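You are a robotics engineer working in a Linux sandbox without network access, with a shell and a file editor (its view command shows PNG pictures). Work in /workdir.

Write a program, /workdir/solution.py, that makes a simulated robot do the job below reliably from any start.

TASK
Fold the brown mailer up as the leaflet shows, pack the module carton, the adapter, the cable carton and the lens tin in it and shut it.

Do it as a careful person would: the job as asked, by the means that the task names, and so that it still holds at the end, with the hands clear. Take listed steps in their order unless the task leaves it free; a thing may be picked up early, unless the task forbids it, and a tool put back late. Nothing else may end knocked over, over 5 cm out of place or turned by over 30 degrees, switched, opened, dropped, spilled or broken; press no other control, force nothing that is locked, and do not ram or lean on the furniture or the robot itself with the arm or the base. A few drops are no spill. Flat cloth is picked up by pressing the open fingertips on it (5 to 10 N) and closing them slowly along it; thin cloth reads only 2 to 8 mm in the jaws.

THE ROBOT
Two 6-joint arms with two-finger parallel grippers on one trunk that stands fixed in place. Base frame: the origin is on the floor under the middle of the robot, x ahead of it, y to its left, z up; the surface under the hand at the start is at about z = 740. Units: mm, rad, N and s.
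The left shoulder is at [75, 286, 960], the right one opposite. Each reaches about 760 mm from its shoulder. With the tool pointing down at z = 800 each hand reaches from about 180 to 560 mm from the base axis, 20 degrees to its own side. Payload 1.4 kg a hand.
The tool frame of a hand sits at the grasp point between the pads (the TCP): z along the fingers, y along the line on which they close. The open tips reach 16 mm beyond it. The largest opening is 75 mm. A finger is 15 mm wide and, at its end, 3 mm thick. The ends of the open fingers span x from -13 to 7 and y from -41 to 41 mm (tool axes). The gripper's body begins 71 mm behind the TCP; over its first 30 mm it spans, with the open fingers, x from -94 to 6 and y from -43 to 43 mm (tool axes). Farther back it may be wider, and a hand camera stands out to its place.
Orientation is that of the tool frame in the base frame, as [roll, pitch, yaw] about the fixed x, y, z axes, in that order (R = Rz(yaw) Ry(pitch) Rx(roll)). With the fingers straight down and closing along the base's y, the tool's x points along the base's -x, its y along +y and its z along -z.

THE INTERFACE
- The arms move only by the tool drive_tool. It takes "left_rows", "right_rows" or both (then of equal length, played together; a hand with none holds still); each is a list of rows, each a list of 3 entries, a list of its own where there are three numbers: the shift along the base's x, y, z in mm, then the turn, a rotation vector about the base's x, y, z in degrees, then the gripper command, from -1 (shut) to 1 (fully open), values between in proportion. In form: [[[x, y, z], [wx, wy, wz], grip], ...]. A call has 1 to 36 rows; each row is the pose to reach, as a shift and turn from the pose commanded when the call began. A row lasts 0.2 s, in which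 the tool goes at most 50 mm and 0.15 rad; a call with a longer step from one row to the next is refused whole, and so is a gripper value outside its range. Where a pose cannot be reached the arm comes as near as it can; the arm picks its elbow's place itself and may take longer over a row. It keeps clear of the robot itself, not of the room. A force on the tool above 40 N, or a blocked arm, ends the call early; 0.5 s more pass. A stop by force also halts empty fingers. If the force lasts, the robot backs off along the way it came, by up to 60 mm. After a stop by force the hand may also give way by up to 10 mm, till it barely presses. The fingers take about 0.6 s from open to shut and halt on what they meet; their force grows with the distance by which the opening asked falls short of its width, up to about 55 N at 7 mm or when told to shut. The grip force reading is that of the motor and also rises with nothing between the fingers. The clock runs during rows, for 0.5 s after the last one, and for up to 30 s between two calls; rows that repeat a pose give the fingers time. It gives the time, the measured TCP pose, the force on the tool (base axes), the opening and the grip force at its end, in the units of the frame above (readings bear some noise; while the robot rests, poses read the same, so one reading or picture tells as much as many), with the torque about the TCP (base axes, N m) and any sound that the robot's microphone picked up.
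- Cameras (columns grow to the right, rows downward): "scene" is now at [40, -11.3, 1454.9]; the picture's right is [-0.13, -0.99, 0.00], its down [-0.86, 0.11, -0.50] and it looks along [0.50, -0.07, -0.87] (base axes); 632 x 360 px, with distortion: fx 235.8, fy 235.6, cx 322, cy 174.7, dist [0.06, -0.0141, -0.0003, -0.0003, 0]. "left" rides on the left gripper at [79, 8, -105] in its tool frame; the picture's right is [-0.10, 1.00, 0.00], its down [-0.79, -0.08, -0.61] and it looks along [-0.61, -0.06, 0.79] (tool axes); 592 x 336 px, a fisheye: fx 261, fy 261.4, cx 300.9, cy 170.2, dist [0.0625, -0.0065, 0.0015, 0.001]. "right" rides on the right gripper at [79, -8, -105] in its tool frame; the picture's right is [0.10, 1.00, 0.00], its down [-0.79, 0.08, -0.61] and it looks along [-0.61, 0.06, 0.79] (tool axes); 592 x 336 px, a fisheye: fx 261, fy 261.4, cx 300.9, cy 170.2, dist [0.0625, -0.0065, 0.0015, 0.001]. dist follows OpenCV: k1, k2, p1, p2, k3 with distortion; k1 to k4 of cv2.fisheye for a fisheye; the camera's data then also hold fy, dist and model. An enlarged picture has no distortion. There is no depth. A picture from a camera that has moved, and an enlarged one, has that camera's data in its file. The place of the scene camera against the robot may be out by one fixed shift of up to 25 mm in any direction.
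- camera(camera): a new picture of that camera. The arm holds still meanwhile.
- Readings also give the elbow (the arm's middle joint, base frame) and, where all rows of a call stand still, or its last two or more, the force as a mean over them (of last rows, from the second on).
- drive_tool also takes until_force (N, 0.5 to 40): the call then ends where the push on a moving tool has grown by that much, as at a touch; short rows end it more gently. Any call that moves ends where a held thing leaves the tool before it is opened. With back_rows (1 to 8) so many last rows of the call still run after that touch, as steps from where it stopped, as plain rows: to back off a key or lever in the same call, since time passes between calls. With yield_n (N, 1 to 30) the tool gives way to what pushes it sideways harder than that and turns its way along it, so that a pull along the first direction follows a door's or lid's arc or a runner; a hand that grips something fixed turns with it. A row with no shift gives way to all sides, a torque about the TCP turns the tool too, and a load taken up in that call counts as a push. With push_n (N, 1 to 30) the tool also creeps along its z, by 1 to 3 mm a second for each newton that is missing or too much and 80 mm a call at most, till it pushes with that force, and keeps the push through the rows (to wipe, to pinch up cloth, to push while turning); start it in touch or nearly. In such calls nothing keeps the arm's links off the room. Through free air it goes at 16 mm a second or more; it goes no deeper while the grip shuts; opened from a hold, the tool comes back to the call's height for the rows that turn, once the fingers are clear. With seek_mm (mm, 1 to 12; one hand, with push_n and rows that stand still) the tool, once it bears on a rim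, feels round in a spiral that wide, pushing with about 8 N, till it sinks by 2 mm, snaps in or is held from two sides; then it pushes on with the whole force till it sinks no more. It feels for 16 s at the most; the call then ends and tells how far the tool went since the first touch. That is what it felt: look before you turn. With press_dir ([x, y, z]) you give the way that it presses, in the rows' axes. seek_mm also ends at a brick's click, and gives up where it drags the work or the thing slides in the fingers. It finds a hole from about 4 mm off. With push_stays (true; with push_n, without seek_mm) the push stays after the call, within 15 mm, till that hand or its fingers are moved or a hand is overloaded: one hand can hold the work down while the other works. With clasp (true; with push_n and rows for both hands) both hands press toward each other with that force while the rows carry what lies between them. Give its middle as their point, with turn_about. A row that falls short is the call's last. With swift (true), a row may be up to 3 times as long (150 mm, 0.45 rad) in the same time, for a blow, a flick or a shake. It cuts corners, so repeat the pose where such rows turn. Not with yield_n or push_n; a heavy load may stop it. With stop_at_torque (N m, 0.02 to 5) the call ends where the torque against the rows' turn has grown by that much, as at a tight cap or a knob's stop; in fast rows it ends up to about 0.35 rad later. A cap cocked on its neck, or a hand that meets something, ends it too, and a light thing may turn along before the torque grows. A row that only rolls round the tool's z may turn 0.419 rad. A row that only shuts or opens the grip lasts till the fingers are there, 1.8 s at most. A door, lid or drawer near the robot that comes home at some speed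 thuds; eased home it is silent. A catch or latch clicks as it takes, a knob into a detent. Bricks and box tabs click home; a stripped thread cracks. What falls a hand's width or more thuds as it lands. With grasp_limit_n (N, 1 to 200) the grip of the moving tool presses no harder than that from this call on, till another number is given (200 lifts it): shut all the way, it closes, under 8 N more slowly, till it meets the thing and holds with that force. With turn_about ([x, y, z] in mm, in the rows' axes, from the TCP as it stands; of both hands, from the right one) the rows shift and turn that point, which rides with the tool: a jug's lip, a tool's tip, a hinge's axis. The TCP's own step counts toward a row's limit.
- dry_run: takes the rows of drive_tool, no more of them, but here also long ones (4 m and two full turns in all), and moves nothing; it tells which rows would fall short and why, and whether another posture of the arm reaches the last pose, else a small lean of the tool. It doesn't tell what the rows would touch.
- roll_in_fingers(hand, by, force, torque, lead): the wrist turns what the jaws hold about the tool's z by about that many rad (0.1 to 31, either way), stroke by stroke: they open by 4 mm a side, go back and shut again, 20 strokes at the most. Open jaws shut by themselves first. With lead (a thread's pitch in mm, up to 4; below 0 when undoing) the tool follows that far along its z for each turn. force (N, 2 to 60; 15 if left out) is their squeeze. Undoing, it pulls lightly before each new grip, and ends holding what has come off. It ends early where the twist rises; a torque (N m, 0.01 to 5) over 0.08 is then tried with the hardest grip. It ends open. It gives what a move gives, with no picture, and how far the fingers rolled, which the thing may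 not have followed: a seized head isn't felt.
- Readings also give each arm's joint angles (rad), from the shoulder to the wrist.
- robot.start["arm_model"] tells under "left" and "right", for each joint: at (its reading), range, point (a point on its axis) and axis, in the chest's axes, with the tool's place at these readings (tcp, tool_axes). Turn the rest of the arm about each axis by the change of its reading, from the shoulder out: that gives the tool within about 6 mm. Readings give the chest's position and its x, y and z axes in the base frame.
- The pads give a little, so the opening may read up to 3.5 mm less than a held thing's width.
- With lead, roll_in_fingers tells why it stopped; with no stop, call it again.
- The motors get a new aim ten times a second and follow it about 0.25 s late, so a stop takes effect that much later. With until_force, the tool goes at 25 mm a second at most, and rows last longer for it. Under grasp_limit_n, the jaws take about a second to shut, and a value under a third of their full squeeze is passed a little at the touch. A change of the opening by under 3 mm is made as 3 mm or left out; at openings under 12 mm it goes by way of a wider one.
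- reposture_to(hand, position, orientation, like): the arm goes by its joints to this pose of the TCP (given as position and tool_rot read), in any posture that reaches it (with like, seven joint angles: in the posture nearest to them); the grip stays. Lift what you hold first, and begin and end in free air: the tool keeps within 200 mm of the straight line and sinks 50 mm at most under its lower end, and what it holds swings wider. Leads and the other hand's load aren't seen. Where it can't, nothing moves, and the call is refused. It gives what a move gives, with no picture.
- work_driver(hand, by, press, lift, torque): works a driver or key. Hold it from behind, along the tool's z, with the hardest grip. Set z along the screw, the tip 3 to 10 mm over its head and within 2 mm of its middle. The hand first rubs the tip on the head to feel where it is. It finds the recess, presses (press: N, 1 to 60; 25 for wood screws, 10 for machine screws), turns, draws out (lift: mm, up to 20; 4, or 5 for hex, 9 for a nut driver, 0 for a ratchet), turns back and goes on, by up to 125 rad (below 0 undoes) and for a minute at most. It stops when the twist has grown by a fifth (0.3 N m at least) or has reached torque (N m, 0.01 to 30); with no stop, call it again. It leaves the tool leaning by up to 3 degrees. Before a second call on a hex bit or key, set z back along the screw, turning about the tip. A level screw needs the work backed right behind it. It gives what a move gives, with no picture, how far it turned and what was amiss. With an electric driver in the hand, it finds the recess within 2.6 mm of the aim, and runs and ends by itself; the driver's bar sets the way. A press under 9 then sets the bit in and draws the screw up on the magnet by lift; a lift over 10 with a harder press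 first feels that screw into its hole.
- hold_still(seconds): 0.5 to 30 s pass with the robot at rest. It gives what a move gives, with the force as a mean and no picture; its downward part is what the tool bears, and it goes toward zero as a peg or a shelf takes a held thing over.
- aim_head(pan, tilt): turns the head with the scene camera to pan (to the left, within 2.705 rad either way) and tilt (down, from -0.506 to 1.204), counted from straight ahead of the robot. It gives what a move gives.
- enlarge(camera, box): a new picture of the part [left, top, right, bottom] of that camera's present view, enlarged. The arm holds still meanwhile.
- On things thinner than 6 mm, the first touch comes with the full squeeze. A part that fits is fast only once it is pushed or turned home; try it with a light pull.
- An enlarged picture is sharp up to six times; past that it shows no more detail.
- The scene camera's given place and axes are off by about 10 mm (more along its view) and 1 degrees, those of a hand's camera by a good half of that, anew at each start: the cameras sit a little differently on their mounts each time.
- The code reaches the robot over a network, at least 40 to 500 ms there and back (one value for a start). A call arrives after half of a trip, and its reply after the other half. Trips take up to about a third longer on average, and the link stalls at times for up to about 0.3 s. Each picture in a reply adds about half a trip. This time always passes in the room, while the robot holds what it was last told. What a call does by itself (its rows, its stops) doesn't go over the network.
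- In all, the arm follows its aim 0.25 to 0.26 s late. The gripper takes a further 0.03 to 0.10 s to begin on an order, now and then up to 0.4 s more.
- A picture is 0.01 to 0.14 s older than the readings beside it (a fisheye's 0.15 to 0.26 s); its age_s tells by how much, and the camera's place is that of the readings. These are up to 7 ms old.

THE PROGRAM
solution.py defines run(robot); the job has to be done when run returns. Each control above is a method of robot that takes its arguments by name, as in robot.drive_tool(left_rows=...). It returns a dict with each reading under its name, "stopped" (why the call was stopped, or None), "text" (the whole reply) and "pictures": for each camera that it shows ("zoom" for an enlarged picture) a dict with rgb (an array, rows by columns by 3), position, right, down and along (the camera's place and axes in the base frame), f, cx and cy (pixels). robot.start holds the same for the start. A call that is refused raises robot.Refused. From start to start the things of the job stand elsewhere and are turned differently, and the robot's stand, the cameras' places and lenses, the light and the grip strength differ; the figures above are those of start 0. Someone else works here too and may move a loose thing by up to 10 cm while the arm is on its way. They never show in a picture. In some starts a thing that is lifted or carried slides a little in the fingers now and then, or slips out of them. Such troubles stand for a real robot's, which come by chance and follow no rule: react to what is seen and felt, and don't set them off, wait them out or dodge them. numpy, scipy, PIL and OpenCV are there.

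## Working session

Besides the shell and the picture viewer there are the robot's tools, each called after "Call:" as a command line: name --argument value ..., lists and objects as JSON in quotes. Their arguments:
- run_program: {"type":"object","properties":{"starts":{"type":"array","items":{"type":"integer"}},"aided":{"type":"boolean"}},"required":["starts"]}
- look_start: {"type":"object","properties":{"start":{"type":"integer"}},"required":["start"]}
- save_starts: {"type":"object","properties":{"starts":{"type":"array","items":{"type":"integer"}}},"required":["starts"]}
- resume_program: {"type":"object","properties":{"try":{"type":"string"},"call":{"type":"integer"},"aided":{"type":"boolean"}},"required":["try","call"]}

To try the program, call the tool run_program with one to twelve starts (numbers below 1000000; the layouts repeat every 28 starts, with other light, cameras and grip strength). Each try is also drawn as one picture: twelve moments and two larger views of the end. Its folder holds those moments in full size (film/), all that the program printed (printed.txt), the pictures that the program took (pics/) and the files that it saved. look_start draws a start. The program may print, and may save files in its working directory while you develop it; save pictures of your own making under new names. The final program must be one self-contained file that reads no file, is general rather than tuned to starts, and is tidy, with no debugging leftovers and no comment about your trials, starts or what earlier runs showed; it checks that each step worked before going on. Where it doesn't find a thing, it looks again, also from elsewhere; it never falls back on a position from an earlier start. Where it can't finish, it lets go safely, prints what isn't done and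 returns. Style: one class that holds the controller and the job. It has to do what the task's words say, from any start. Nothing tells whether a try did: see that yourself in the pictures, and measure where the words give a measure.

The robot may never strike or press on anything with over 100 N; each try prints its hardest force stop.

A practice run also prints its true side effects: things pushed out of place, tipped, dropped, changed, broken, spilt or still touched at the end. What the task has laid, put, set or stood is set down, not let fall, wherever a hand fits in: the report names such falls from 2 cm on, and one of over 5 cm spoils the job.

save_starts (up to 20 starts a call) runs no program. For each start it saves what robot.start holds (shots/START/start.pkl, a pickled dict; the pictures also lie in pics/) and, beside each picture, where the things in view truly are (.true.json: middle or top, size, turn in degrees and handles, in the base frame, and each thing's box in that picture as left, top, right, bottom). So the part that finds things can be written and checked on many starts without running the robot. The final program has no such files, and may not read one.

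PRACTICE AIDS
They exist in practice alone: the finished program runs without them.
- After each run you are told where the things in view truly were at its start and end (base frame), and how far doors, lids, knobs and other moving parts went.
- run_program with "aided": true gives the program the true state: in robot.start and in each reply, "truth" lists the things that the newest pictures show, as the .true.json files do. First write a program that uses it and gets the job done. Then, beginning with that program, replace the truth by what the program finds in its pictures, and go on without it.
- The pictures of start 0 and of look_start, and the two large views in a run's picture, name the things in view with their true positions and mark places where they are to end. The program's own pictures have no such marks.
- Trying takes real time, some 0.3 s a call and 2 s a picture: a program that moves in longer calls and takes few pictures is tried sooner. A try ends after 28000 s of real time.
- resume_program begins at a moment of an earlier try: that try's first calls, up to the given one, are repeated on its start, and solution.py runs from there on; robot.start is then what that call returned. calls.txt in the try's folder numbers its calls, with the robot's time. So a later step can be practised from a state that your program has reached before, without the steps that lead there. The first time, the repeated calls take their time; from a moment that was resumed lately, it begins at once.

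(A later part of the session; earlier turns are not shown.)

```bash
cd /workdir && cat src/aa_card.py src/f_job.py
```

```text
# ---------------------------------------------------------------- the mailer in any state of folding

def both_sides(half):
    return half + [(-u, v) for u, v in half[::-1]]


def make_panels():
    """Each panel on the flat blank, after the one that it hangs on."""
    ear = [(95, 59.3), (142.8, 59.3), (146.3, 63), (146.3, 96.4), (121.6, 110.4), (95, 112.3)]
    wing = [(87.3, 117.3), (102.8, 122.2), (120.2, 138.6), (135.6, 163.4), (135.6, 200.6), (87.3, 217.8)]
    table = {"floor": (None, (0, 0), (0, 1), both_sides([(98.2, -56.5), (98.2, 56.5)])),
             "front wall": ("floor", (0, -56.5), (0, -1), both_sides([(95, -113.8), (95, -56.5)])),
             "back wall": ("floor", (0, 56.5), (0, 1), both_sides([(95, 56.5), (95, 114.7)])),
             "lid": ("back wall", (0, 114.7), (0, 1), both_sides([(87.3, 114.7), (87.3, 224.2)])),
             "tuck": ("lid", (0, 224.2), (0, 1), both_sides([(82.3, 224.2), (82.3, 254), (76, 270), (61, 276.2)]))}
    for hand, s in SIDE.items():
        for name, parent, hinge, corners in [
                ("front ear", "front wall", 95, np.multiply(ear, (1, -1))),
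                ("back ear", "back wall", 95, ear),
                ("wing", "lid", 87.3, wing),
                ("outer wall", "floor", 98.2, [(98.2, -58), (156.2, -58), (156.2, 58), (98.2, 58)]),
                ("wall top", f"{hand} outer wall", 156.2, [(156.2, -53.7), (163.1, -53.7), (163.1, 53.7), (156.2, 53.7)]),
                ("inner wall", f"{hand} wall top", 163.1, [(163.1, -53.6), (218, -50.8), (218, 50.8), (163.1, 53.6)])]:
            table[f"{hand} {name}"] = (parent, (s * hinge, 0), (s, 0), np.multiply(corners, (s, 1)))
    panels = {}
    for name, (parent, hinge, out, corners) in table.items():
        corners = np.array(corners, float)
        corners = corners[cv2.convexHull(corners.astype(np.float32), returnPoints=False).ravel()]
        points, along, _ = outline_marks(corners, 4.0)
        normals = unit(np.roll(corners, -1, 0) - corners) @ [[0, -1], [1, 0]]
        crease = Crease(np.r_[hinge, 0.0], np.r_[out, 0.0], UP)
        inset = np.outer(np.abs((points - crease.origin) @ crease.out) < 0.1, crease.out)
        panels[name] = Panel(parent, crease, np.c_[corners, 0 * corners[:, 0]],
                             np.c_[normals, -(normals * corners).sum(1)],
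                             np.vstack([points + (UP + inset) * CARD / 2, points - UP * CARD / 2]),
                             np.vstack([along, along]))
    return panels


PANELS = make_panels()
TRAY = {name: 0 if name in ("floor", "lid", "tuck") or "wing" in name else 90 for name in PANELS}
LIKELY_FOLDS = {f"{hand} outer wall": [{f"{hand} wall top": top, f"{hand} inner wall": inner}
                                       for top, inner in [(0, 0), (30, 5), (60, 5), (65, 30), (70, 55), (90, 90)]]
                for hand in HANDS}
LIKELY_FOLDS["lid"] = [{"tuck": fold} for fold in (0, 20, 45, 70, 90)]


def panel_poses(box, folds):
    poses = {None: box}
    for name, panel in PANELS.items():
        origin, out, up = panel.crease
        rotation = turn(np.radians(folds.get(name, 0)) * np.cross(out, up))
        poses[name] = poses[panel.parent] @ pose(rotation, origin - rotation @ origin)
    return poses


def on_lid(lid, tuck, distance, outside=0.0):
    """A point on the tuck flap that far from the lid's edge, the way along it and the way it folds."""
    hinge = Crease(np.array([0, 57.5, 58.2]), (0, 0, 1), (0, -1, 0))
    along, normal = swung(hinge, lid + tuck)
    return hinge.origin + 109.5 * swung(hinge, lid)[0] + distance * along - outside * normal, along, normal


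def hanging_on(names):
    """These panels and all that fold along with them."""
    names = list(names)
    for name, panel in PANELS.items():
        if panel.parent in names and name not in names:
            names.append(name)
    return names


def seen_rims(view, poses, names):
    """Pixels on the rims of these panels that no card hides, with the rims' normals there
    and the length of rim that each stands for."""
    points = np.vstack([carry(poses[name], PANELS[name].rim) for name in names])
    along = np.vstack([PANELS[name].along @ poses[name][:3, :3].T for name in names])
    for name, panel in PANELS.items():
        back = invert(poses[name])
        local, eye = carry(back, points), carry(back, view.pose[:3, 3])
        face = np.sign(eye[2]) * (CARD / 2 - 0.2)
        share = (face - local[:, 2]) / (eye[2] - local[:, 2] + 1e-9)
        crossing = local[:, :2] + share[:, None] * (eye - local)[:, :2]
        clear = (share < 0) | ((crossing @ panel.sides[:, :2].T + panel.sides[:, 2]).max(1) > -0.3)
        points, along = points[clear], along[clear]
    pixels = project(view, points)
    tangent = project(view, points + along) - pixels
    return pixels, unit(tangent[:, ::-1] * (1, -1)), np.linalg.norm(tangent, axis=1)


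def silhouette(view, poses, names=PANELS):
    covered = np.zeros(view.rgb.shape[:2], np.uint8)
    for name in names:
        cv2.fillConvexPoly(covered, np.int32(project(view, carry(poses[name], PANELS[name].corners)) * 16), 1, 8, 4)
    return covered


def silhouette_sum(view, poses, layer):
    covered = silhouette(view, poses)
    return cv2.mean(layer, covered)[0] * cv2.countNonZero(covered)


def rough_lid(view, box, folds):
    """The lid's fold by the mailer's silhouette in a view from the side."""
    brown = cv2.morphologyEx(np.float32(card_map(view.rgb) > 0), cv2.MORPH_OPEN, np.ones((5, 5)))
    return max(range(90, -16, -5), key=lambda lid: max(
        silhouette_sum(view, panel_poses(box, {**folds, "lid": lid, "tuck": tuck}), brown - 0.4) for tuck in (0, 45, 90)))


def make_judge(view, blur):
    """A function that tells how well the picture bears out a pose and state of the mailer."""
    r, g, _ = np.moveaxis(view.rgb.astype(np.float32) + 20, -1, 0)
    layers = cv2.GaussianBlur(np.dstack([np.log(r + g), 2 * np.log(r / g)]), (0, 0), blur)
    slopes = np.dstack([cv2.Scharr(layers, -1, 1, 0), cv2.Scharr(layers, -1, 0, 1)]) * (blur + 0.5) / 1.6
    kind = card_map(view.rgb)
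    height, width = np.array(kind.shape) // 2

    def judge(box, folds, ignored=()):
        poses = panel_poses(box, folds)
        pixels, normal, length = seen_rims(view, poses, [name for name in PANELS if name not in ignored])
        if not len(pixels):
            return 0.0
        slope = sample(slopes, pixels[None])[0]
        strength = np.linalg.norm(slope[:, :2] * normal[:, :1] + slope[:, 2:] * normal[:, 1:], axis=1)
        column, row = np.clip(np.round(pixels / 2), 0, (width - 1, height - 1)).astype(int).T
        crowd = np.bincount(row * width + column, length, height * width).reshape(height, width)
        crowd = sample(cv2.GaussianBlur(crowd.astype(np.float32), (0, 0), 1.2), pixels[None] / 2)[0] * 6
        score = (length / np.maximum(crowd, 1) * (strength / (1 + strength) - 0.3)).sum()
        if ignored:
            return score
        return score + 0.01 * silhouette_sum(view, poses, kind)

    return judge


def match_shadow(view, box, folds, turns, reach):
    """The mailer's rough pose near the given one, by matching its shape with the brown in the picture."""
    step, half, eye = 4.0, 75, view.pose[:3, 3]
    corner = box[:2, 3] - reach - half * step
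    brown = np.maximum(card_map(top_view(view, corner, [2 * (reach + half * step)] * 2, step, TABLE)), 0)
    best = (0, box)
    for yaw in turns:
        turned, shape = box @ pose(rot_z(yaw)), np.zeros((2 * half + 1,) * 2, np.float32)
        poses = panel_poses(turned, folds)
        for name, panel in PANELS.items():
            rays = carry(poses[name], panel.corners) - eye
            cast = eye + rays * (TABLE - eye[2]) / rays[:, 2:] - box[:3, 3]
            cv2.fillConvexPoly(shape, np.int32(np.round(cast[:, 1::-1] / step)) + half, 1)
        score = cv2.matchTemplate(brown, 2 * shape - cv2.dilate(shape, np.ones((11, 11))), cv2.TM_CCORR) / shape.sum()
        if score.max() > best[0]:
            cell = np.array(np.unravel_index(score.argmax(), score.shape))
            best = (score.max(), pose(turned[:3, :3], (*((cell + half) * step + corner), box[2, 3])))
    return best


def climb(score, start, steps):
    """Steps along one axis at a time, with ever shorter steps, to where the score is highest."""
    place, best = np.array(start, float), score(start)
    for step in (np.diag(steps), np.diag(steps) / 3):
        for _ in range(12):
            value, index = max((score(place + move), i) for i, move in enumerate([*step, *-step]))
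            if value <= best:
                break
            place, best = place + [*step, *-step][index], value
    return place


def fit_mailer(view, box, folds, loose):
    """Score, pose and folds of the mailer; the folds of the loose panels are sought in their ranges."""
    folds = dict(folds)
    for blur in (3.0, 1.5):
        judge = make_judge(view, blur)
        box = box @ slide(*climb(lambda x: judge(box @ slide(*x), folds, hanging_on(loose)),
                                 np.zeros(3), np.array([1, 1, 0.5]) * blur))
    for _ in range(2):
        for name, (low, high) in loose.items():
            trials = [{name: fold} for fold in np.arange(low, high + 1, 2.5)]
            trials += [{**trial, **further} for trial in trials[::2] for further in LIKELY_FOLDS.get(name, [])
                       if set(further) <= set(loose)]
            folds.update(max(trials, key=lambda trial: judge(box, {**folds, **trial})))
    judge = make_judge(view, 0.8)

    def state(x):
        return box @ slide(*x[:3]), {**folds, **dict(zip(loose, x[3:]))}

    best = state(climb(lambda x: judge(*state(x)), [0, 0, 0, *(folds[name] for name in loose)],
                       [0.8, 0.8, 0.4] + [1.5] * len(loose)))
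    return judge(*best), *best

    # ------------------------------------------------------------ the job

    def withdraw(self):
        """Sets down what a hand holds and takes the hands off whatever they touch."""
        for hand in sorted(HANDS, key=lambda h: -self.push[h][2]):
            gap, here = self.reading[hand + "_finger_gap"], self.actual(hand)
            self.go(hand, 10, dict(pose=here, push=(0, 0, 0), rows=3))
            if gap > 14 and self.grip[hand] < -0.99:
                self.go(hand, 6, dict(pose=raised(here, max(-110, TABLE + 7 - here[2, 3]))))
                self.release(hand, gap + 14, 75)
            elif here[2, 3] < TABLE + 215:
                self.move(squeeze=200, **{hand: [dict(grip=grip_for(gap + 14), rows=3)]})
                self.go(hand, 12, dict(pose=backed(self.goal(hand), 60)))

    def guarded(self, what, step):
        """Does a step and parks the hands, after taking them off the work if it has gone wrong."""
        for action in (step, self.withdraw, self.withdraw):
            try:
                action()
                return self.park()
            except Trouble as trouble:
                print(f"{what}: {trouble}")
        raise Trouble("the hands are not free to move")

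    def attempt(self, what, step, check, done, tries=5):
        """Does a step until a look shows that it has worked; puts right what has been shifted meanwhile."""
        for count in range(tries):
            if done():
                self.mark(what.replace(' ', '_'))
                return
            if self.strayed() and self.folded(76, "front wall"):
                self.guarded("the mailer", self.realign)
                self.inspect({})
            if count > 1 and len(self.locked) < 2:
                self.guarded("the things", self.clear_workplace)
            self.guarded(what, step)
            check()
        if not done():
            raise Trouble(f"{what} did not succeed in {tries} tries")

    def folded(self, degrees, *names):
        return all(self.folds[name] >= degrees for name in names)

    def fold_tray(self):
        def inspect_walls():
            self.inspect({"front wall": (0, 110), "back wall": (0, 110)})

        self.attempt("raising the front wall", self.raise_front_wall, inspect_walls, lambda: self.folded(76, "front wall"))
        self.attempt("raising the back wall", self.raise_back_wall, inspect_walls, lambda: self.folded(76, "back wall"))
        walls = {"front wall": (74, 100), "back wall": (70, 100)}
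        for hand in HANDS[::-1]:
            ears = dict.fromkeys([f"{hand} back ear", f"{hand} front ear"], (-20, 110))
            self.attempt(f"folding the {hand} ears", lambda: self.fold_ears(hand),
                         lambda: self.inspect({**walls, **ears}), lambda: self.folded(68, *ears))
        for hand in HANDS:
            side = dict.fromkeys([f"{hand} outer wall", f"{hand} wall top", f"{hand} inner wall"], (0, 100))
            self.attempt(f"rolling the {hand} wall", lambda: self.roll_wall(hand),
                         lambda: self.inspect(side if self.locked else {**side, **walls}),
                         lambda: hand in self.locked and self.folded(80, f"{hand} outer wall"))

    def pack_things(self):
        self.survey()
        for name in THINGS:
            self.attempt(f"packing the {name}", lambda: self.pack(name), lambda: self.check_packed(name),
                         lambda: name in self.packed, 8)

    def close_mailer(self):
        for hand in HANDS:
            wing = f"{hand} wing"
            self.attempt(f"folding the {wing}", lambda: self.fold_wing(hand),
                         lambda: self.inspect({"lid": (-20, 30), wing: (0, 125)}), lambda: self.folded(86, wing))
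        self.attempt("shutting the lid", self.shut_lid, self.inspect_lid, lambda: self.folded(85, "lid"))

    def do_job(self):
        stages = [("looking at the flat mailer", self.get_ready), ("bringing it into place", self.place_blank),
                  ("folding the tray", self.fold_tray), ("packing the things", self.pack_things),
                  ("shutting the lid", self.close_mailer)]
        for index, (_, stage) in enumerate(stages):
            try:
                stage()
            except (Trouble, self.robot.Refused) as trouble:
                print(f"Given up: {trouble}. Not done: " + "; ".join(what for what, _ in stages[index:]))
                return self.guarded("letting go", self.withdraw)
        print("The mailer is folded, packed and shut.")
```

```bash
cd /workdir && cat src/d_pack.py src/e_slide.py
```

```text
    # ------------------------------------------------------------ the table and the things on it

    def survey(self):
        """Finds the things that are not yet packed, the table's edge and what else stands on it."""
        wanted, things = [name for name in THINGS if name not in self.packed], {}
        for ahead in (250, 130):
            self.park(ahead=ahead)
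            self.look()
            views = [self.zoom([(x, side * y, TABLE) for x in (230, 790) for y in (-20, 560)]) for side in (-1, 1)]
            paints = [paint_map(view.rgb) for view in views]
            for name in (name for name in wanted if name not in things):
                found = [find_thing(view, self.masked(view, seen, name), THINGS[name], (200, -620), (600, 1240))
                         for view, seen in zip(views, paints)]
                for score, body in sorted(found, key=lambda match: -match[0]):
                    body = self.spot(name, body) if score > 0.3 and name not in things else None
                    if body is not None:
                        things[name] = body
            if len(things) == len(wanted):
                self.things.update(things)
                return self.draw_map(views, paints)
        raise Trouble("not in sight: " + ", ".join(name for name in wanted if name not in things))

    def spot(self, name, body, hand=None):
        """The thing as a close view shows it near where it is thought to be, or None."""
        middle = body.place[:3, 3]
        view = self.look(hand) if hand else self.zoom([middle - 70, middle + 70])
        paints = paint_map(view.rgb) if hand else self.masked(view, paint_map(view.rgb), name)
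        score, body = find_thing(view, paints, THINGS[name], middle[:2] - 45, (90, 90), middle[2])
        self.note('   spot', name, hand, score, body and body.place[:2, 3], body and heading(body.place))
        expected = (hand or self.inside(middle)) and body is not None and np.linalg.norm(body.place[:3, 3] - middle) < 14
        return body if score > (0.45 if expected else 0.68) else None

    def masked(self, view, paints, name):
        """The paints without the other packed things, and with a mark where the front wall may hide this one."""
        masked = np.uint8(paints)
        for other in set(self.packed) - {name}:
            hull = cv2.convexHull(np.int32(project(view, np.vstack(body_corners(self.things[other])))))
            cv2.fillConvexPoly(masked, hull, paint("card"))
        if self.locked:
            masked[silhouette(view, panel_poses(self.box, self.folds), ["front wall"]) > 0] = HIDDEN
        own = (paints == paint(THINGS[name].paint)) & (THINGS[name].paint != "white")
        return np.where(own, paints, masked)

    def draw_map(self, views, paints):
        kinds = [("mat",), ("red",), ("red", "white", "card")]
        right, left = (top_view(view._replace(rgb=np.float32(np.dstack(
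            [np.isin(seen, [paint(name) for name in kind]) for kind in kinds]))),
            MAP_CORNER, MAP_SIZE, MAP_STEP, TABLE) for view, seen in zip(views, paints))
        middle = cells((0, 0))[1]
        mat, red, tall = np.moveaxis(np.uint8(np.hstack([right[:, :middle], left[:, middle:]]) > 0.4), -1, 0)
        starts = cv2.morphologyEx(mat, cv2.MORPH_OPEN, disc(8))[:, middle - 160:middle + 160].argmax(0)
        self.edge = MAP_CORNER[0] + MAP_STEP * np.percentile(starts, 25)
        eye, poses = views[0].pose[:3, 3], panel_poses(self.box, self.folds)
        known = [np.vstack(body_corners(body)) for body in self.things.values()]
        known += [carry(poses[name], panel.corners) for name, panel in PANELS.items()]
        foreign = 1 - widened(np.max([shadow(eye, points) for points in known], axis=0), 8)
        foreign[:cells((self.edge + 10, 0))[0]] = 0
        low = np.maximum(red, cv2.morphologyEx(1 - mat, cv2.MORPH_OPEN, disc(5))) * foreign
        tall = cv2.morphologyEx(tall * foreign, cv2.MORPH_CLOSE, disc(5))
        self.clutter = np.maximum(14 * low, 80 * cv2.morphologyEx(tall, cv2.MORPH_OPEN, disc(14)))
        self.bare = 1 - low
        self.bare[:cells((self.edge + 10, 0))[0]] = 0

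    def heights(self, but=None, box=None, folds=None):
        """How high the table is built up, cell by cell."""
        heights = patch() if self.clutter is None else self.clutter.copy()
        solids = [np.vstack(body_corners(body)) for name, body in self.things.items() if name != but]
        if self.box is not None:
            poses = panel_poses(self.box if box is None else box, self.folds if folds is None else folds)
            solids += [carry(poses[name], panel.corners) for name, panel in PANELS.items()]
        for points in solids:
            top = np.uint8(np.clip(points[:, 2].max() - TABLE, 0, 255))
            heights = np.maximum(heights, top * patch(cv2.convexHull(np.float32(points[:, :2]))[:, 0]))
        return widened(heights, 5)

    # ------------------------------------------------------------ taking and setting down

    def strain(self, hand, heights, tip, width):
        """How awkward it is to come to a thing with the fingertips there; None if it cannot be done."""
        poses = [tip, backed(tip, 25), backed(tip, 70), raised(tip, 35)]
        room = min(headroom(heights, place, min(OPENING, width + 24)) for place in poses)
        if room < 0.5:
            return None
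        postures = []
        for place in poses:
            postures.append(self.posture(hand, place))
            if postures[-1] is None or np.abs(postures[-1] - postures[0]).max() > 1:
                return None
        return abs(postures[0][5]) + 0.3 * abs(postures[0][4] - np.pi / 2)

    def grasps(self, hand, heights, body, bearings, leans):
        """The grasps that can be made, lean by lean and the easiest first."""
        for degrees, skew, short in leans:
            turns = range(0, 360, 20) if body.round else [bearing + side for bearing in bearings for side in {skew, -skew}]
            grasps = [grasp_on(body, bearing, degrees, short / (1 + body.round)) for bearing in turns]
            strains = [self.strain(hand, heights, grasp.frame @ grasp.tip, grasp.width) for grasp in grasps]
            for _, _, index in sorted((grasp.width > 50, strain, index) for index, (grasp, strain)
                                      in enumerate(zip(grasps, strains)) if strain is not None):
                yield grasps[index]

    def packing_grasp(self, name, body, heights):
        """A grasp with which the thing can be set on its berth, or None."""
        thing = THINGS[name]
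        bearings, leans = ((90, 270), (8, 18, 0, 26)) if thing.berth[1] > 0 else ((0, 180), (22, 26))
        return next(self.grasps(thing.hand, heights, body, bearings, [(degrees, 0, 0) for degrees in leans]), None)

    def take(self, name, choose):
        """Lifts a thing by the grasp that `choose` gives for it. False if it has to be sought anew."""
        hand = THINGS[name].hand
        for _ in range(3):
            before, grasp = self.things[name], choose(self.things[name])
            if grasp is None:
                return False
            tip, wide = grasp.frame @ grasp.tip, grip_for(grasp.width + 24)
            way = self.route(hand, backed(tip, 70), self.heights())
            self.move(speed=40, **{hand: [dict(station, grip=wide, rows=1) for station in way] + [dict(rows=2)]})
            body = self.spot(name, before, hand)
            if body is None:
                return False
            change = invert(before.place) @ body.place
            angle = 0 if body.round else (heading(change) + 90) % 180 - 90
            self.things[name] = body._replace(place=before.place @ slide(*change[:2, 3], angle))
            if np.linalg.norm(change[:2, 3]) < 12 and abs(angle) < 10 and (body.size == before.size).all():
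                break
        else:
            return False
        tip = self.things[name].place @ invert(before.place) @ tip
        self.move(speed=20, **{hand: [dict(pose=backed(tip, 32))]})
        self.settle(hand, 1.5)
        self.move(speed=8, **{hand: [dict(pose=tip), dict(rows=1)]})
        self.move(squeeze=25, **{hand: [dict(grip=-1, rows=1), dict(rows=6)]})
        if self.holds(hand, grasp):
            self.move(speed=10, **{hand: [dict(pose=raised(tip, 35))]})
        if not self.holds(hand, grasp):
            self.release(hand, OPENING, 15)
        return self.grip[hand] < -0.99

    def holds(self, hand, grasp):
        self.note('   holds', self.reading[hand + "_finger_gap"], grasp.width, self.reading[hand + "_gripper_force"])
        return -7 < self.reading[hand + "_finger_gap"] - grasp.width < 12

    def release(self, hand, gap, height=35):
        self.move(squeeze=200, **{hand: [dict(grip=grip_for(gap), rows=1), dict(rows=3)]})
        self.move(speed=12, **{hand: [dict(pose=raised(self.goal(hand), height), push=(0, 0, 0))]})

    def set_down(self, hand, grasp, tip, play):
        height = self.goal(hand)[2, 3] - tip[2, 3]
        self.settle(hand, 1.5)
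        self.move(speed=10, **{hand: [dict(pose=blend(tip, self.goal(hand), 0.3))]})
        self.move(speed=5, **{hand: [dict(pose=tip), dict(push=(0, 0, -1), rows=2)]})
        self.release(hand, self.reading[hand + "_finger_gap"] + play if self.holds(hand, grasp) else grasp.width, height)

    # ------------------------------------------------------------ making room

    def plan_move(self, name, body, banned, tray):
        """A grasp, and a frame to bring it to off the banned cells, from where the thing can be
        packed if any such place is free."""
        hand = THINGS[name].hand
        heights, later = self.heights(name), self.heights(name, *tray)
        free = cv2.erode(self.bare * (1 - banned) * (np.maximum(heights, later) == 0), disc(18))
        base = self.true[hand].points[0, :2]
        places = np.array([(x, y) for x in range(280, 680, 15) for y in range(-550, 551, 15)])
        places = places[free[tuple(cells(places).T)] > 0]
        room = cv2.distanceTransform(free, cv2.DIST_L2, 3)[tuple(cells(places).T)] * MAP_STEP
        reach = np.linalg.norm(places - base, axis=1)
        cost = (0.3 * np.linalg.norm(places - body.place[:2, 3], axis=1) + np.maximum(np.abs(reach - 420), 50)
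                - 4 * np.minimum(room, 40))
        places = places[np.argsort(cost)][np.sort(cost) < np.inf][:400]
        leans = [(10, 0, 0), (25, 0, 0), (35, 0, 0), (44, 0, 0), (44, 0, 10), (44, 20, 8), (48, 0, 14), (48, 20, 12),
                 (52, 0, 15), (52, 20, 13)]
        spare = None
        for grasp in islice(self.grasps(hand, heights, body, (90, 270, 0, 180), leans), 3):
            for place in places[np.linalg.norm(places - base, axis=1) < 620][:120:2]:
                outward = np.degrees(np.arctan2(*(place - base)[::-1]))
                for bearing in outward + np.array([0, 45, -45, 80, -80]):
                    frame = pose(rot_z(bearing), (*place, TABLE))
                    moved = body._replace(place=frame @ invert(grasp.frame) @ body.place)
                    if (widened(patch(body_corners(moved)[0]), 6) * (banned | 1 - self.bare | (heights > 0))).any():
                        continue
                    if self.strain(hand, heights, frame @ grasp.tip, grasp.width) is None:
                        continue
                    if self.packing_grasp(name, moved, later) is not None:
                        return grasp, frame
                    spare = spare or (grasp, frame)
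        return spare

    def move_thing(self, name, banned, tray):
        """Sets a thing down somewhere else on the table."""
        hand, plan = THINGS[name].hand, []

        def choose(body):
            plan[:] = self.plan_move(name, body, banned, tray) or [None]
            return plan[0]

        if self.take(name, choose):
            grasp, frame = plan
            self.note('move', name, 'to', frame[:2, 3], heading(frame))
            tip = frame @ grasp.tip
            self.move(speed=30, **{hand: self.route(hand, raised(tip, 35), self.heights(name))})
            self.set_down(hand, grasp, tip, 20)
            self.things[name] = self.things[name]._replace(place=frame @ invert(grasp.frame) @ self.things[name].place)

    def in_the_way(self, banned):
        return [name for name, body in self.things.items()
                if name not in self.packed and (patch(body_corners(body)[0]) * banned).any()]

    def clear(self, banned):
        """Moves the things off the banned cells, to where they can be packed from."""
        for _ in range(5):
            astray = self.in_the_way(banned)
            if not astray:
                return
            for name in astray:
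                self.guarded(f"moving the {name}", lambda: self.move_thing(name, banned, (self.home, TRAY)))
            self.survey()
        raise Trouble("there is no room to fold the mailer")

    def elbow_room(self):
        return patch(flat(self.home, both_sides(HALF_ELBOW_ROOM)))

    def clear_workplace(self):
        self.survey()
        self.clear(self.elbow_room())

    # ------------------------------------------------------------ packing

    def inside(self, points, margin=0):
        """Whether these points lie within the walls of the folded tray, by a margin along u and v."""
        return len(self.locked) == 2 and (np.abs(carry(invert(self.box), points)[..., :2]) + margin < (90, 55)).all()

    def stowed(self, body):
        """Whether a thing lies in the mailer, clear of where the wings and the tuck flap go."""
        return self.inside(body_corners(body)[0], (6, 1))

    def pack(self, name):
        hand, plan = THINGS[name].hand, []

        def choose(body):
            plan[:] = [self.packing_grasp(name, body, self.heights(name))]
            return plan[0]

        if choose(self.things[name]) is None:
            near = widened(patch(flat(self.box, both_sides([(150, -90), (150, 90)]))), 60)
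            self.move_thing(name, near, (self.box, self.folds))
        elif self.take(name, choose):
            self.bring_in(name, plan[0])

    def bring_in(self, name, grasp):
        """Carries a thing round the lid and over the wall and sets it on its berth."""
        thing, hand = THINGS[name], THINGS[name].hand
        frame = self.box @ berth_frame(thing, grasp.width)
        tip = frame @ grasp.tip
        over = pose(at=74 * frame[:3, 2] - 8 * (thing.berth[1] < 0) * self.box[:3, 1]) @ tip
        beside = pose(tip[:3, :3], carry(self.box, (SIDE[hand] * 235, -25, 42)))
        self.move(speed=30, **{hand: self.route(hand, beside, self.heights(name))})
        if self.holds(hand, grasp):
            rise = pose(tip[:3, :3], carry(self.box, (SIDE[hand] * 150, -25, 82)))
            self.move(speed=20, **{hand: [dict(pose=rise), dict(pose=over)]})
        if not self.holds(hand, grasp):
            return self.move(squeeze=200, **{hand: [dict(grip=1)]})
        self.things[name] = self.things[name]._replace(place=self.box @ raised(slide(*thing.berth, 90), CARD / 2))
        self.set_down(hand, grasp, tip, 13)

    def check_packed(self, name):
        """Looks where a thing has got to, and finds all of them anew if that is not in the mailer."""
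        self.inspect({"lid": (-20, 30)})
        body = self.spot(name, self.things[name]) if self.inside(self.things[name].place[:3, 3]) else None
        if body is None:
            self.survey()
        else:
            self.things[name] = body
        self.note('packed?', name, carry(invert(self.box), self.things[name].place[:3, 3]), heading(invert(self.box) @ self.things[name].place))
        if self.stowed(self.things[name]):
            self.packed.append(name)

    # ------------------------------------------------------------ bringing the blank to where it can be folded

    def rank_pushes(self, goal):
        """The pushes that can be made, by how near they and a further one bring the blank to its goal."""
        bases = [spot_of(self.true[hand].points[0]) for hand in HANDS]
        rim = spot_of(outline_marks(OUTLINE, 25)[0] - BLANK_MIDDLE)
        fixtures, things = self.clutter > 0, patch(*(body_corners(body)[0] for body in self.things.values()))

        def within_reach(tips):
            near = np.any([(np.abs(tips - base) < 610).all(1) for base in bases], axis=0)
            return near & (tips.real.min(1) > max(300, self.edge + 22))

        def crowding(layer, spots, margin):
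            room = cv2.distanceTransform(np.uint8(layer == 0), cv2.DIST_L2, 3) * MAP_STEP
            depth = np.maximum(0, margin - room[tuple(np.moveaxis(cells(point_of(spots)), -1, 0))]).max(2)
            return np.maximum(0, depth[:, 1:] - depth[:, :1]).mean(1)

        middles, yaws, tips = pushed(*blank_state(self.box), slice(None))
        rims = middles[..., None] + np.exp(1j * yaws)[..., None] * rim
        costs = (0.35 * blank_miss(middles[:, -1], yaws[:, -1], goal) + 0.04 * PUSHES.length
                 + 6 * crowding(fixtures, rims, 30) + crowding(things, rims, 15)
                 + 3 * np.maximum(0, min(self.edge + 110, middles[0, 0].real) - middles.real.min(1)))
        usable = np.flatnonzero(within_reach(tips))
        for index in usable:
            state = middles[index, -1], yaws[index, -1]
            later, turned, tips = pushed(*state, [0, 3, 6])
            misses = blank_miss(later[:, -1], turned[:, -1], goal) + 4 + 0.08 * PUSHES.length
            costs[index] += misses[within_reach(tips)].min(initial=blank_miss(*state, goal))
        return usable[np.argsort(costs[usable])]

    def pushing_hand(self, tips, facing):
        """A hand and its rotation for a push along these places; its flat side is toward the card."""
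        heights = self.heights()
        for degrees in (0, 18, 32):
            options = []
            for hand, spin in product(HANDS, range(0, 360, 30)):
                outward = np.degrees(np.angle(tips.mean() - spot_of(self.true[hand].points[0])))
                rotation = rot_z(outward) @ rot_y(-degrees) @ rot_z(spin) @ aim(-UP, (-1, 0, 0))
                if abs(np.angle(spot_of(rotation[:, 0]) / facing)) > 1.7:
                    continue
                places = [pose(rotation, point) for point in point_of(tips)]
                postures = [self.posture(hand, place, 0.15) for place in
                            (raised(places[0], 45), places[0], places[len(places) // 2], places[-1], raised(places[-1], 45))]
                if (all(angles is not None for angles in postures) and np.abs(np.diff(postures, axis=0)).max() < 1.5
                        and min(headroom(heights, place, 0) for place in places) > -8):
                    options.append((np.abs(postures).max(0)[5] - 2 * min(np.min(postures, axis=0)[2], 1.3), hand, rotation))
            if options:
                return min(options, key=lambda option: option[0])[1:]
        return None

    def push_blank(self):
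        """Makes the best push toward the blank's place with a fingertip on the table, if nothing has to be moved for it."""
        middle, yaw = blank_state(self.box)
        for index in self.rank_pushes(self.home)[:30]:
            middles, yaws, tips = (stages[index] for stages in pushed(middle, yaw, slice(None)))
            tips = np.r_[middle + np.exp(1j * yaw) * PUSHES.landing[index], tips]
            choice = self.pushing_hand(tips, (tips[1] - tips[0]) * np.exp(1j * (yaws[3] - yaw)))
            if choice is not None:
                break
        else:
            raise Trouble("the flat mailer is out of reach")
        places = [blank_at(*state) for state in zip(middles, yaws)]
        swept = widened(patch(*(flat(place, OUTLINE) for place in places)), 5)
        if self.in_the_way(swept):
            return self.clear(np.maximum(widened(swept, 25), self.elbow_room()))
        hand, rotation = choice
        part = tip_corner(rotation, -UP)
        stations = [pose(rotation, point - rotation @ part * UP) for point in point_of(tips)]
        self.come(hand, dict(pose=raised(stations[0], 45), grip=-1), dict(pose=raised(stations[0], 10)))
        self.settle(hand, 2.5)
        self.go(hand, 4, dict(pose=stations[0], push=-2.5 * UP))
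        self.go(hand, 9, *[dict(pose=station, push=point_of(2.5 * step / abs(step), -2.5))
                           for station, step in zip(stations[1:], np.diff(tips))], dict(rows=2))
        self.tell(f'push {PUSHES.bearing[index]:.0f} {PUSHES.length[index]}', [hand])
        self.go(hand, 12, dict(pose=pose(at=point_of(0.8 * (tips[0] - tips[1]) * np.exp(1j * (yaws[-1] - yaw)), 3))
                               @ self.actual(hand), push=(0, 0, 0)))
        self.let_go(hand, 40)
        self.box = places[-1]
        self.note('meant', self.box[:2, 3], heading(self.box))

    def place_blank(self):
        """Clears the things away and pushes the blank to the middle, its front wall toward the robot:
        either with room for a finger on the table before it, or out over the table's edge."""
        self.survey()
        ahead = max(395, self.edge + 144) if self.edge < 275 else self.edge + 88
        self.home = pose(rot_z(-90), (ahead, 0, TABLE + CARD / 2))
        for _ in range(30):
            if blank_miss(*blank_state(self.box), self.home) >= 9:
                self.guarded("pushing the flat mailer", self.push_blank)
            else:
                self.clear_workplace()
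                self.calibrate(SURVEY)
                self.park()
                self.mark('ready')
                if blank_miss(*blank_state(self.box), self.home) < 16:
                    return
            self.inspect({})
        raise Trouble("the flat mailer cannot be brought to its place")

    def strayed(self):
        change = invert(self.home) @ self.box
        return np.linalg.norm(change[:2, 3] * (0.6, 1)) > 16 or abs(heading(change)) > 5.5

    def realign(self):
        """Takes the mailer by its standing front wall and slides it back to its place."""
        for hand in sorted(HANDS, key=lambda h: SIDE[h] * self.box[1, 3]):
            tip = pose(tilt(hand, 5, 5, 90), (SIDE[hand] * 35, -58, 38))
            start, end = self.box @ tip, self.home @ tip
            if all(self.posture(hand, place, 0.05, False) is not None for place in (raised(start, 50), start, end)):
                self.come(hand, dict(pose=raised(start, 50), grip=grip_for(32)))
                self.go(hand, 10, dict(pose=start))
                self.pinch(hand, dict(grip=-1, rows=4))
                self.go(hand, 8, dict(pose=end, push=-UP))
                self.settle(hand, 4)
                self.box = self.home
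                self.go(hand, 15, dict(grip=grip_for(20), push=(0, 0, 0), rows=3), dict(pose=raised(end, 55)))
                return
        raise Trouble("the mailer is out of reach")
```

```bash
cd /workdir && cat src/ab_items.py src/dev.py; cat s.sh n.sh w.py lg.py
```

```text
# ---------------------------------------------------------------- the things to pack

def paint_map(rgb):
    """The number in PAINTS of each pixel's colour, which is judged against the mat's."""
    logs = np.log(cv2.GaussianBlur(rgb.astype(np.float32), (0, 0), 0.7) + 12)
    shades = np.dstack([logs[..., 0] - logs[..., 1], logs[..., 2] - logs[..., 1], logs[..., 1]])
    mat = card_map(rgb) < 0
    shades -= np.median(shades[mat], axis=0) if mat.sum() > 500 else (-0.27, -0.2, 5)
    paints = np.linalg.norm(shades[..., None, :2] - np.array(list(PAINTS.values())), axis=-1).argmin(-1)
    paints[np.isin(paints, (paint("white"), paint("card"))) & (shades[..., 2] < -0.8)] = DARK
    return paints


def paint(name):
    return list(PAINTS).index(name)


def body_corners(body):
    """The corners of a thing's foot and of its top."""
    if body.round:
        foot = [rot_z(angle) @ (body.size[0] / 2, 0, 0) for angle in range(0, 360, 20)]
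    else:
        foot = np.array([(1, 1, 0), (-1, 1, 0), (-1, -1, 0), (1, -1, 0)]) * body.size / 2
    return carry(body.place, foot), carry(body.place, foot + UP * body.size[2])


def close_up(view, image, point, half=150, scale=2.0):
    """A square view of an image around a point, with `scale` pixels to a millimetre there."""
    ray = point - view.pose[:3, 3]
    camera, distance = pose(aim(ray, view.pose[:3, 0]), view.pose[:3, 3]), np.linalg.norm(ray)
    across, down = np.meshgrid(*[(np.arange(2 * half) - half) / scale] * 2)
    grid = carry(camera, np.dstack([across, down, np.full(down.shape, distance)]))
    return View(sample(image, project(view, grid)), camera, scale * distance, half, None, None)


def fit_body(view, layers, body):
    """A thing's pose near the given one, and how well (up to 1) the picture bears it out.
    The layers tell what may be a part of the thing, what has its own colour and what is ground."""
    near = close_up(view, layers, carry(body.place, UP * body.size[2]))
    near.rgb[..., :2] = cv2.morphologyEx(near.rgb[..., :2], cv2.MORPH_CLOSE, np.ones((9, 9)))

    def shape(points):
        hull = cv2.convexHull(np.int32(np.clip(project(near, points), -999, 999) * 16))
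        return cv2.fillConvexPoly(np.zeros(near.rgb.shape[:2], np.uint8), hull, 1, 8, 4)

    def judge(x):
        foot, top = body_corners(body._replace(place=body.place @ slide(*x)))
        whole = shape(np.vstack([foot, top]))
        part, own = cv2.mean(near.rgb, shape(top) if body.round else whole)[:2]
        ring = cv2.dilate(whole, np.ones((17, 17))) - whole
        return part * min(1, 0.7 + own) + cv2.mean(near.rgb, ring)[2] - 1

    tries = [climb(judge, (0, 0, yaw), (6, 6, 12)) for yaw in ([0] if body.round else range(0, 180, 45))]
    best = climb(judge, max(tries, key=judge), (1, 1, 0 if body.round else 2))
    return judge(best), body._replace(place=body.place @ slide(*best))


def find_thing(view, paints, thing, corner, size, height=TABLE):
    """Score and body of the best match for a thing that stands within a rectangle, or (0, None)."""
    own = np.float32(paints == paint(thing.paint))
    grey = np.isin(paints, (paint("white"), DARK, HIDDEN))
    ground = np.isin(paints, (paint("mat"), paint("card"), HIDDEN))
    layers, step, margin = np.float32(np.dstack([np.maximum(own, 0.9 * grey), own, ground])), 3.0, 60
    corner = np.subtract(corner, margin)
    plan = top_view(view._replace(rgb=layers), corner, np.add(size, 2 * margin), step, height + thing.size[2])
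    middle, around = cv2.blur(plan, (9, 9)), cv2.blur(plan[..., 2], (37, 37))
    peaks = (middle[..., 0] * np.minimum(1, 4 * middle[..., 1]) * around)[20:-20, 20:-20].copy()
    width, length, thickness = thing.size
    lies = [thing.size] if thing.round else [thing.size, (thickness, length, width)]
    best = (0, None)
    for _ in range(3):
        _, peak, _, (column, row) = cv2.minMaxLoc(peaks)
        if peak < 0.15:
            break
        cv2.circle(peaks, (column, row), 15, 0, -1)
        place = pose(at=(*(corner + margin + step * np.array([row, column])), height))
        for lie, trust in zip(lies, (1, 0.9)):
            if best[0] < 0.85:
                score, body = fit_body(view, layers, Body(np.array(lie), thing.round, place))
                best = max(best, (score * trust, body), key=lambda found: found[0])
    return best


# ---------------------------------------------------------------- the table's map

def cells(points):
    """Row and column of points on the map."""
    index = np.round((np.asarray(points)[..., :2] - MAP_CORNER) / MAP_STEP)
    return np.int32(np.clip(index, 0, np.divide(MAP_SIZE, MAP_STEP) - 1))


def patch(*polygons):
    """The map's cells within these polygons."""
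    mask = np.zeros(np.int32(np.divide(MAP_SIZE, MAP_STEP)), np.uint8)
    for polygon in polygons:
        cv2.fillPoly(mask, [cells(polygon)[:, ::-1].copy()], 1)
    return mask


def disc(radius):
    return cv2.getStructuringElement(cv2.MORPH_ELLIPSE, (2 * round(radius / MAP_STEP) + 1,) * 2)


def widened(layer, radius):
    return cv2.dilate(layer, disc(radius))


def shadow(eye, points):
    """What a convex thing hides of the table."""
    cast = eye + (points - eye) * (TABLE - eye[2]) / (points[:, 2:] - eye[2])
    return patch(cv2.convexHull(np.float32(cast[:, :2]))[:, 0])


def flat(place, outline):
    return carry(place, np.c_[outline, np.zeros(len(outline))])


def headroom(heights, tip, gap, laden=False):
    """How far a hand is above all that stands on the table."""
    points = carry(tip, hand_points(gap))
    if laden:
        points = np.vstack([points, tip[:3, 3] + [(x, y, -6) for x in (-30, 0, 30) for y in (-30, 0, 30)]])
    return (points[:, 2] - TABLE - heights[tuple(cells(points).T)]).min()


def grasp_on(body, bearing, degrees, short=0):
    """A grasp with the fingers leaning toward a bearing in the thing's frame, short of its middle."""
    slope, across = np.radians(degrees), np.radians(bearing)
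    tip = pose(rot_y(-degrees) @ aim((0, 0, -1), (-1, 0, 0)),
               ((body.size[2] / 2 - 4) * np.tan(slope) - short, 0, 4.5 + 5 * np.sin(slope) ** 2))
    width = body.size[0] if body.round else body.size[int(abs(np.cos(across)) > 0.7)]
    return Grasp(body.place @ pose(rot_z(bearing)), tip, width)


def berth_frame(thing, width):
    """Where a grasp's frame is to come in the mailer. In the back row the thing is tipped
    forward, which keeps the hand off the lid."""
    u, v = thing.berth
    if v < 0:
        return pose(rot_z(90), (u, v, CARD / 2))
    return pose(rot_x(18), (u, v - width / 2, CARD / 2)) @ pose(rot_z(0 if u < 0 else 180), (0, width / 2, 0))


# ---------------------------------------------------------------- pushing the flat blank
# Places on the table are complex numbers here; those on the blank count from its middle.

def spot_of(points):
    return np.asarray(points)[..., 0] + 1j * np.asarray(points)[..., 1]


def point_of(spots, height=TABLE):
    return np.stack([np.real(spots), np.imag(spots), np.full(np.shape(spots), height)], -1)


def make_pushes():
    """Ways to push with a fingertip on a straight piece of the blank's rim: where the tip lands, where
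    it bears, and the blank's shift and turn along the way, as friction all over its face makes them."""
    def distance(point):
        return -cv2.pointPolygonTest(np.float32(OUTLINE), point[:2].tolist(), True)

    rows, shares = [], np.linspace(0, 1, 7)
    for point, along, outward in zip(*outline_marks(OUTLINE, 17)):
        if all(13 < distance(point + 15 * outward + side * along) < 16.5 for side in (-8, 0, 8)):
            contact, out = spot_of(point - BLANK_MIDDLE), spot_of(outward)
            for slant, length in product((-0.4, 0, 0.4), (8, 15, 25, 40, 60, 90, 130, 180, 250)):
                force = -out * np.exp(1j * slant)
                spin = (np.conj(contact) * force).imag / BLANK_RADIUS**2
                way = shares * length / abs(force + 1j * spin * contact)
                rows.append((contact + 15 * out, contact + 5 * out, length,
                             force * way * np.exp(0.5j * spin * way) * np.sinc(spin * way / (2 * np.pi)), spin * way))
    return Push(*map(np.array, zip(*rows)))


PUSHES = make_pushes()


def blank_state(box):
    return spot_of(carry(box, BLANK_MIDDLE)), np.radians(heading(box))


def blank_at(middle, yaw):
    return pose(rot_z(np.degrees(yaw)), point_of(middle, TABLE + CARD / 2)) @ pose(at=-BLANK_MIDDLE)


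def pushed(middle, yaw, stages):
    """The blank's middle and yaw and the fingertip's place at these stages of every push."""
    middles, yaws = middle + np.exp(1j * yaw) * PUSHES.shift[:, stages], yaw + PUSHES.turn[:, stages]
    return middles, yaws, middles + np.exp(1j * yaws) * PUSHES.bearing[:, None]


def blank_miss(middle, yaw, goal):
    """How far the blank is from its goal; up to 9 is near enough."""
    shift, spin = middle - blank_state(goal)[0], wrap(np.degrees(yaw) - heading(goal))
    return np.sqrt(shift.real**2 + (0.4 * shift.imag) ** 2 + (2.2 * spin) ** 2)
    def note(self, *a):
        print(f"[{self.robot.n}]", *[np.round(x, 2).tolist() if isinstance(x, (np.ndarray, float, np.floating)) else x for x in a])

    def mark(self, name):
        import pickle
        d = {k: v for k, v in self.__dict__.items() if k != 'robot'}
        d['reading'] = {k: v for k, v in d['reading'].items() if k != 'pictures'}
        d['arms'] = {h: tuple(a) for h, a in d['arms'].items()}; d['true'] = {h: tuple(a) for h, a in d['true'].items()}
        d['things'] = {k: tuple(b) for k, b in d['things'].items()}
        d['scene'] = tuple(d['scene']._replace(rgb=d['scene'].rgb * 0))
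        pickle.dump((self.robot.n, d), open(f'mark_{name}.pkl', 'wb'))
        print('MARK', name, 'call', self.robot.n, 'clock', self.reading.get('clock'))

    def state(self, **k):
        pass

    def tell(self, label='', hands=HANDS, pic=False):
        if pic: self.snap()
        shown = self.__dict__.setdefault('shown', {})
        s = ' '.join(f"{k}={v:.0f}" for k, v in sorted(self.robot.fresh.items()) if abs(v - shown.get(k, 0)) > 1.4 or (not hands and abs(v) > 1.4))
        shown.update({k: v for k, v in self.robot.fresh.items() if f'{k}=' in s})
        m = [x for x in self.robot.truth or [] if x['name'] == 'brown mailer']
        b = f" box{[int(c) for c in m[0]['centre']]} {m[0]['yaw']:.0f} t{m[0]['tilt']}" if m else ''
        if b != shown.get('box'): s += b; shown['box'] = b
        for h in hands:
            B = invert(self.box)
            s += f" | {h[0]} at{np.round(carry(B, self.actual(h)[:3, 3])).astype(int).tolist()} err{np.round(B[:3,:3] @ (self.actual(h)[:3, 3] - self.goal(h)[:3, 3])).astype(int).tolist()} F{np.round(B[:3,:3] @ self.reading[h + '_force']).astype(int).tolist()}"
        print(f"[{self.robot.n}] {label}: {s}".replace(', ', ','))

    def snap(self):
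        return self.zoom(carry(self.box, [(-230, -130, 0), (230, -130, 0), (-150, 200, 60), (150, 200, 60)]))


import builtins, os
def print(*a, **k):
    if __name__ == 'core': return builtins.print(*a)
    with open('notes.txt', 'a') as f: builtins.print(*a, file=f)


class Proxy:
    def __init__(self, robot, n=0):
        self._r, self.n, self.start, self.Refused, self.truth, self.log = robot, n, robot.start, robot.Refused, robot.start.get('truth'), []
        self.known, self.fresh = {}, {}
    def __getattr__(self, name):
        f = getattr(self._r, name)
        def call(**k):
            self.n += 1
            r = f(**k)
            self.truth = r.get('truth', self.truth)
            if 'truth' in r:
                self.fresh = {short(x['name']): x['now'] for x in r['truth'] if 'now' in x}; self.known.update(self.fresh)
            self.log.append((self.n, name, k, {a: b for a, b in r.items() if a != 'pictures'}))
            if r.get('stopped') and 'left the tool' not in str(r['stopped']): print(f'[{self.n}] STOP', str(r['stopped'])[:90])
            for line in r['text'].split('\n'):
                if any(w in line.lower() for w in ('sound', 'click', 'thud', 'heard', 'crack')): print(f'[{self.n}] SOUND', line)
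            return r
        return call


def run(robot):
    import pickle, base64, zlib, traceback, time
    t0 = time.time()
    if STATE:
        n, d = pickle.loads(zlib.decompress(base64.b64decode(STATE)))
        p = Packer.__new__(Packer); p.__dict__.update(d); p.robot = Proxy(robot, n)
        p.arms = {h: Arm(*a) for h, a in p.arms.items()}; p.true = {h: Arm(*a) for h, a in p.true.items()}; p.scene = View(*p.scene); revive(p)
    else:
        p = Packer(Proxy(robot))
    try:
        experiment(p)
    except Exception:
        print(traceback.format_exc()); builtins.print(p.robot.n, ' '.join(x.name for x in traceback.extract_tb(__import__('sys').exc_info()[2])[2:]), traceback.format_exc().splitlines()[-1][:200])
    pickle.dump(p.robot.log, open('log.pkl', 'wb'))
    builtins.print('real time', round(time.time() - t0), 'cpu', round(time.process_time()))


def mkst(p):
    def st(R, at, push=None, off=(0, 0, 0), **k):
        B = p.box
        if push is not None: k['push'] = B[:3, :3] @ np.array(push, float)
        return dict(pose=B @ pose(R, np.array(at, float) - R @ np.array(off, float)), **k)
    return st

def ang(p, name):
    return p.robot.fresh.get(name, float('nan'))

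def short(name):
    name = name.replace('brown mailer ', '')
    for a, b in [('left ', 'l'), ('right ', 'r'), ('lid wing', 'W'), ('wing', 'W'), ('wall top', 'T'), ('outer wall', 'O'), ('inner wall', 'I'), ('front ear', 'fe'), ('back ear', 'be'), ('front wall', 'F'), ('back wall', 'B'), ('tuck flap', 'K'), ('tuck', 'K'), ('lid', 'L')]:
        name = name.replace(a, b)
    return name

LONG = {short(n): n for n in PANELS}
def folds(**k): return {LONG[a]: b for a, b in k.items()}

def revive(p):
    for k, v in dict(bias={h: np.zeros(6) for h in HANDS}, clicks=0, locked=set(), owed={}, things={}, packed=[], clutter=None, bare=None, edge=None).items(): p.__dict__.setdefault(k, v)
    if p.edge is not None: p.__dict__.setdefault('home', pose(rot_z(-90), (max(395, p.edge + 144) if p.edge < 275 else p.edge + 88, 0, 741.5)))
    p.folds = {**dict.fromkeys(PANELS, 0), **p.folds}
    p.things = {k: Body(*b) for k, b in p.things.items()}
#!/bin/bash
# s.sh RUN: short story of each start (tries per step, troubles)
for d in /workdir/runs/$(printf %03d $1)_start${2:-*}; do
echo "== ${d##*start}"; python3 - $d <<'P'
import sys,re
out=[];n=0;sl=0;lift=0
for l in open(sys.argv[1]+'/notes.txt'):
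    l=l.strip()
    if 'inspect' in l: n+=1
    elif 'lifted' in l: lift+=1
    elif l.startswith('MARK'):
        k=l.split()[1]
        if k.startswith('caged'): continue
        k=''.join(w[:1] if i else w[:4] for i,w in enumerate(k.replace('_the','').split('_')))
        out.append(f"{k}@{l.split()[3]}"+(f"x{n}" if n!=1 else '')+(f"(l{lift})" if lift>1 else '')); n=lift=0
    elif 'SLACK' in l: sl+=1
    elif not l.startswith('[') or 'STOP' in l or 'ASTRAY' in l or ('SOUND' in l and 'click' not in l) or 'end:' in l: out.append('\n  '+l[:150]+'\n ')
print(' '.join(out).replace('\n  \n','\n'),'slack',sl)
P
done
#!/bin/bash
# n.sh RUN START [FROM_CALL]: notes
f=$(ls -d /workdir/runs/$(printf %03d $1)_start$2)/notes.txt
grep -v '^    \|Traceback' $f | grep -v 'spot .* None 0.[89]' | grep -v '^  File' | awk -v n=${3:-0} '{ if (match($0,/^\[[0-9]+\]/)) k=substr($0,2,RLENGTH-2)+0; if (k>=n) print }' | sed 's/, /,/g; s/\.0\b//g; s/  */ /g' | sed -E "s/ (lbe|rbe|lfe|rfe|lO|rO|F|B)=(8[7-9]|9[01])\b//g; s/ (lT|rT|lI|rI)=(8[4-9]|9[0-6])\b//g" | cut -c1-${W:-170}
"""w.py RUN START MARK A B: hands in the box frame, call by call"""
from vz import *
from lg import load as LL
import sys
r,s,mark,a,b=sys.argv[1:6]
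n,d=pickle.load(open(f'runs/{int(r):03d}_start{s}/mark_{mark}.pkl','rb'))
p=Packer.__new__(Packer); p.__dict__.update(d); p.true={h:Arm(*x) for h,x in p.true.items()}; L=LL(r,s); shown={}
for c in range(int(a),int(b)+1):
    name,k,rep=L[c]
    if 'left_position' not in rep: continue
    p.reading=rep; t={short(x['name']):x['now'] for x in rep.get('truth',[]) if 'now' in x}
    ch={x:round(v) for x,v in t.items() if abs(v-shown.get(x,v if c==int(a) else 999))>2.5 and (len(sys.argv)<7 or x in sys.argv[6].split(','))}; shown.update(ch); shown.update({x:v for x,v in t.items() if x not in shown})
    m=[x for x in rep.get('truth',[]) if x['name']=='brown mailer']
    print(c,*[f"{h[0]}{len(k[h+'_rows'])} {np.round(p.where(h)).astype(int).tolist()} F{np.round(p.box[:3,:3].T@rep[h+'_force']).astype(int).tolist()} g{rep[h+'_finger_gap']:.0f}".replace(', ',',') for h in HANDS if h+'_rows' in k],' '.join(f'{x}={v}' for x,v in ch.items()),f"y{m[0]['yaw']:.0f} t{m[0]['tilt']}" if m else '','STOP'*bool(rep.get('stopped')))
import pickle,sys,glob,numpy as np
np.set_printoptions(precision=1,suppress=True,linewidth=200)
def load(r,s): return {n:(name,k,rep) for n,name,k,rep in pickle.load(open(f'/workdir/runs/{int(r):03d}_start{s}/log.pkl','rb'))}
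if __name__=='__main__':
    L=load(*sys.argv[1:3])
    for n in range(int(sys.argv[3]),int(sys.argv[4])+1):
        name,k,r=L[n]
        print(n,name[:5],{a[0]:len(b) for a,b in k.items() if 'rows' in a},*[f"| {h[0]} {np.array(r[h+'_position'])} F{np.array(r[h+'_force'])} g{r[h+'_finger_gap']}" for h in('left','right') if h+'_position' in r])
```

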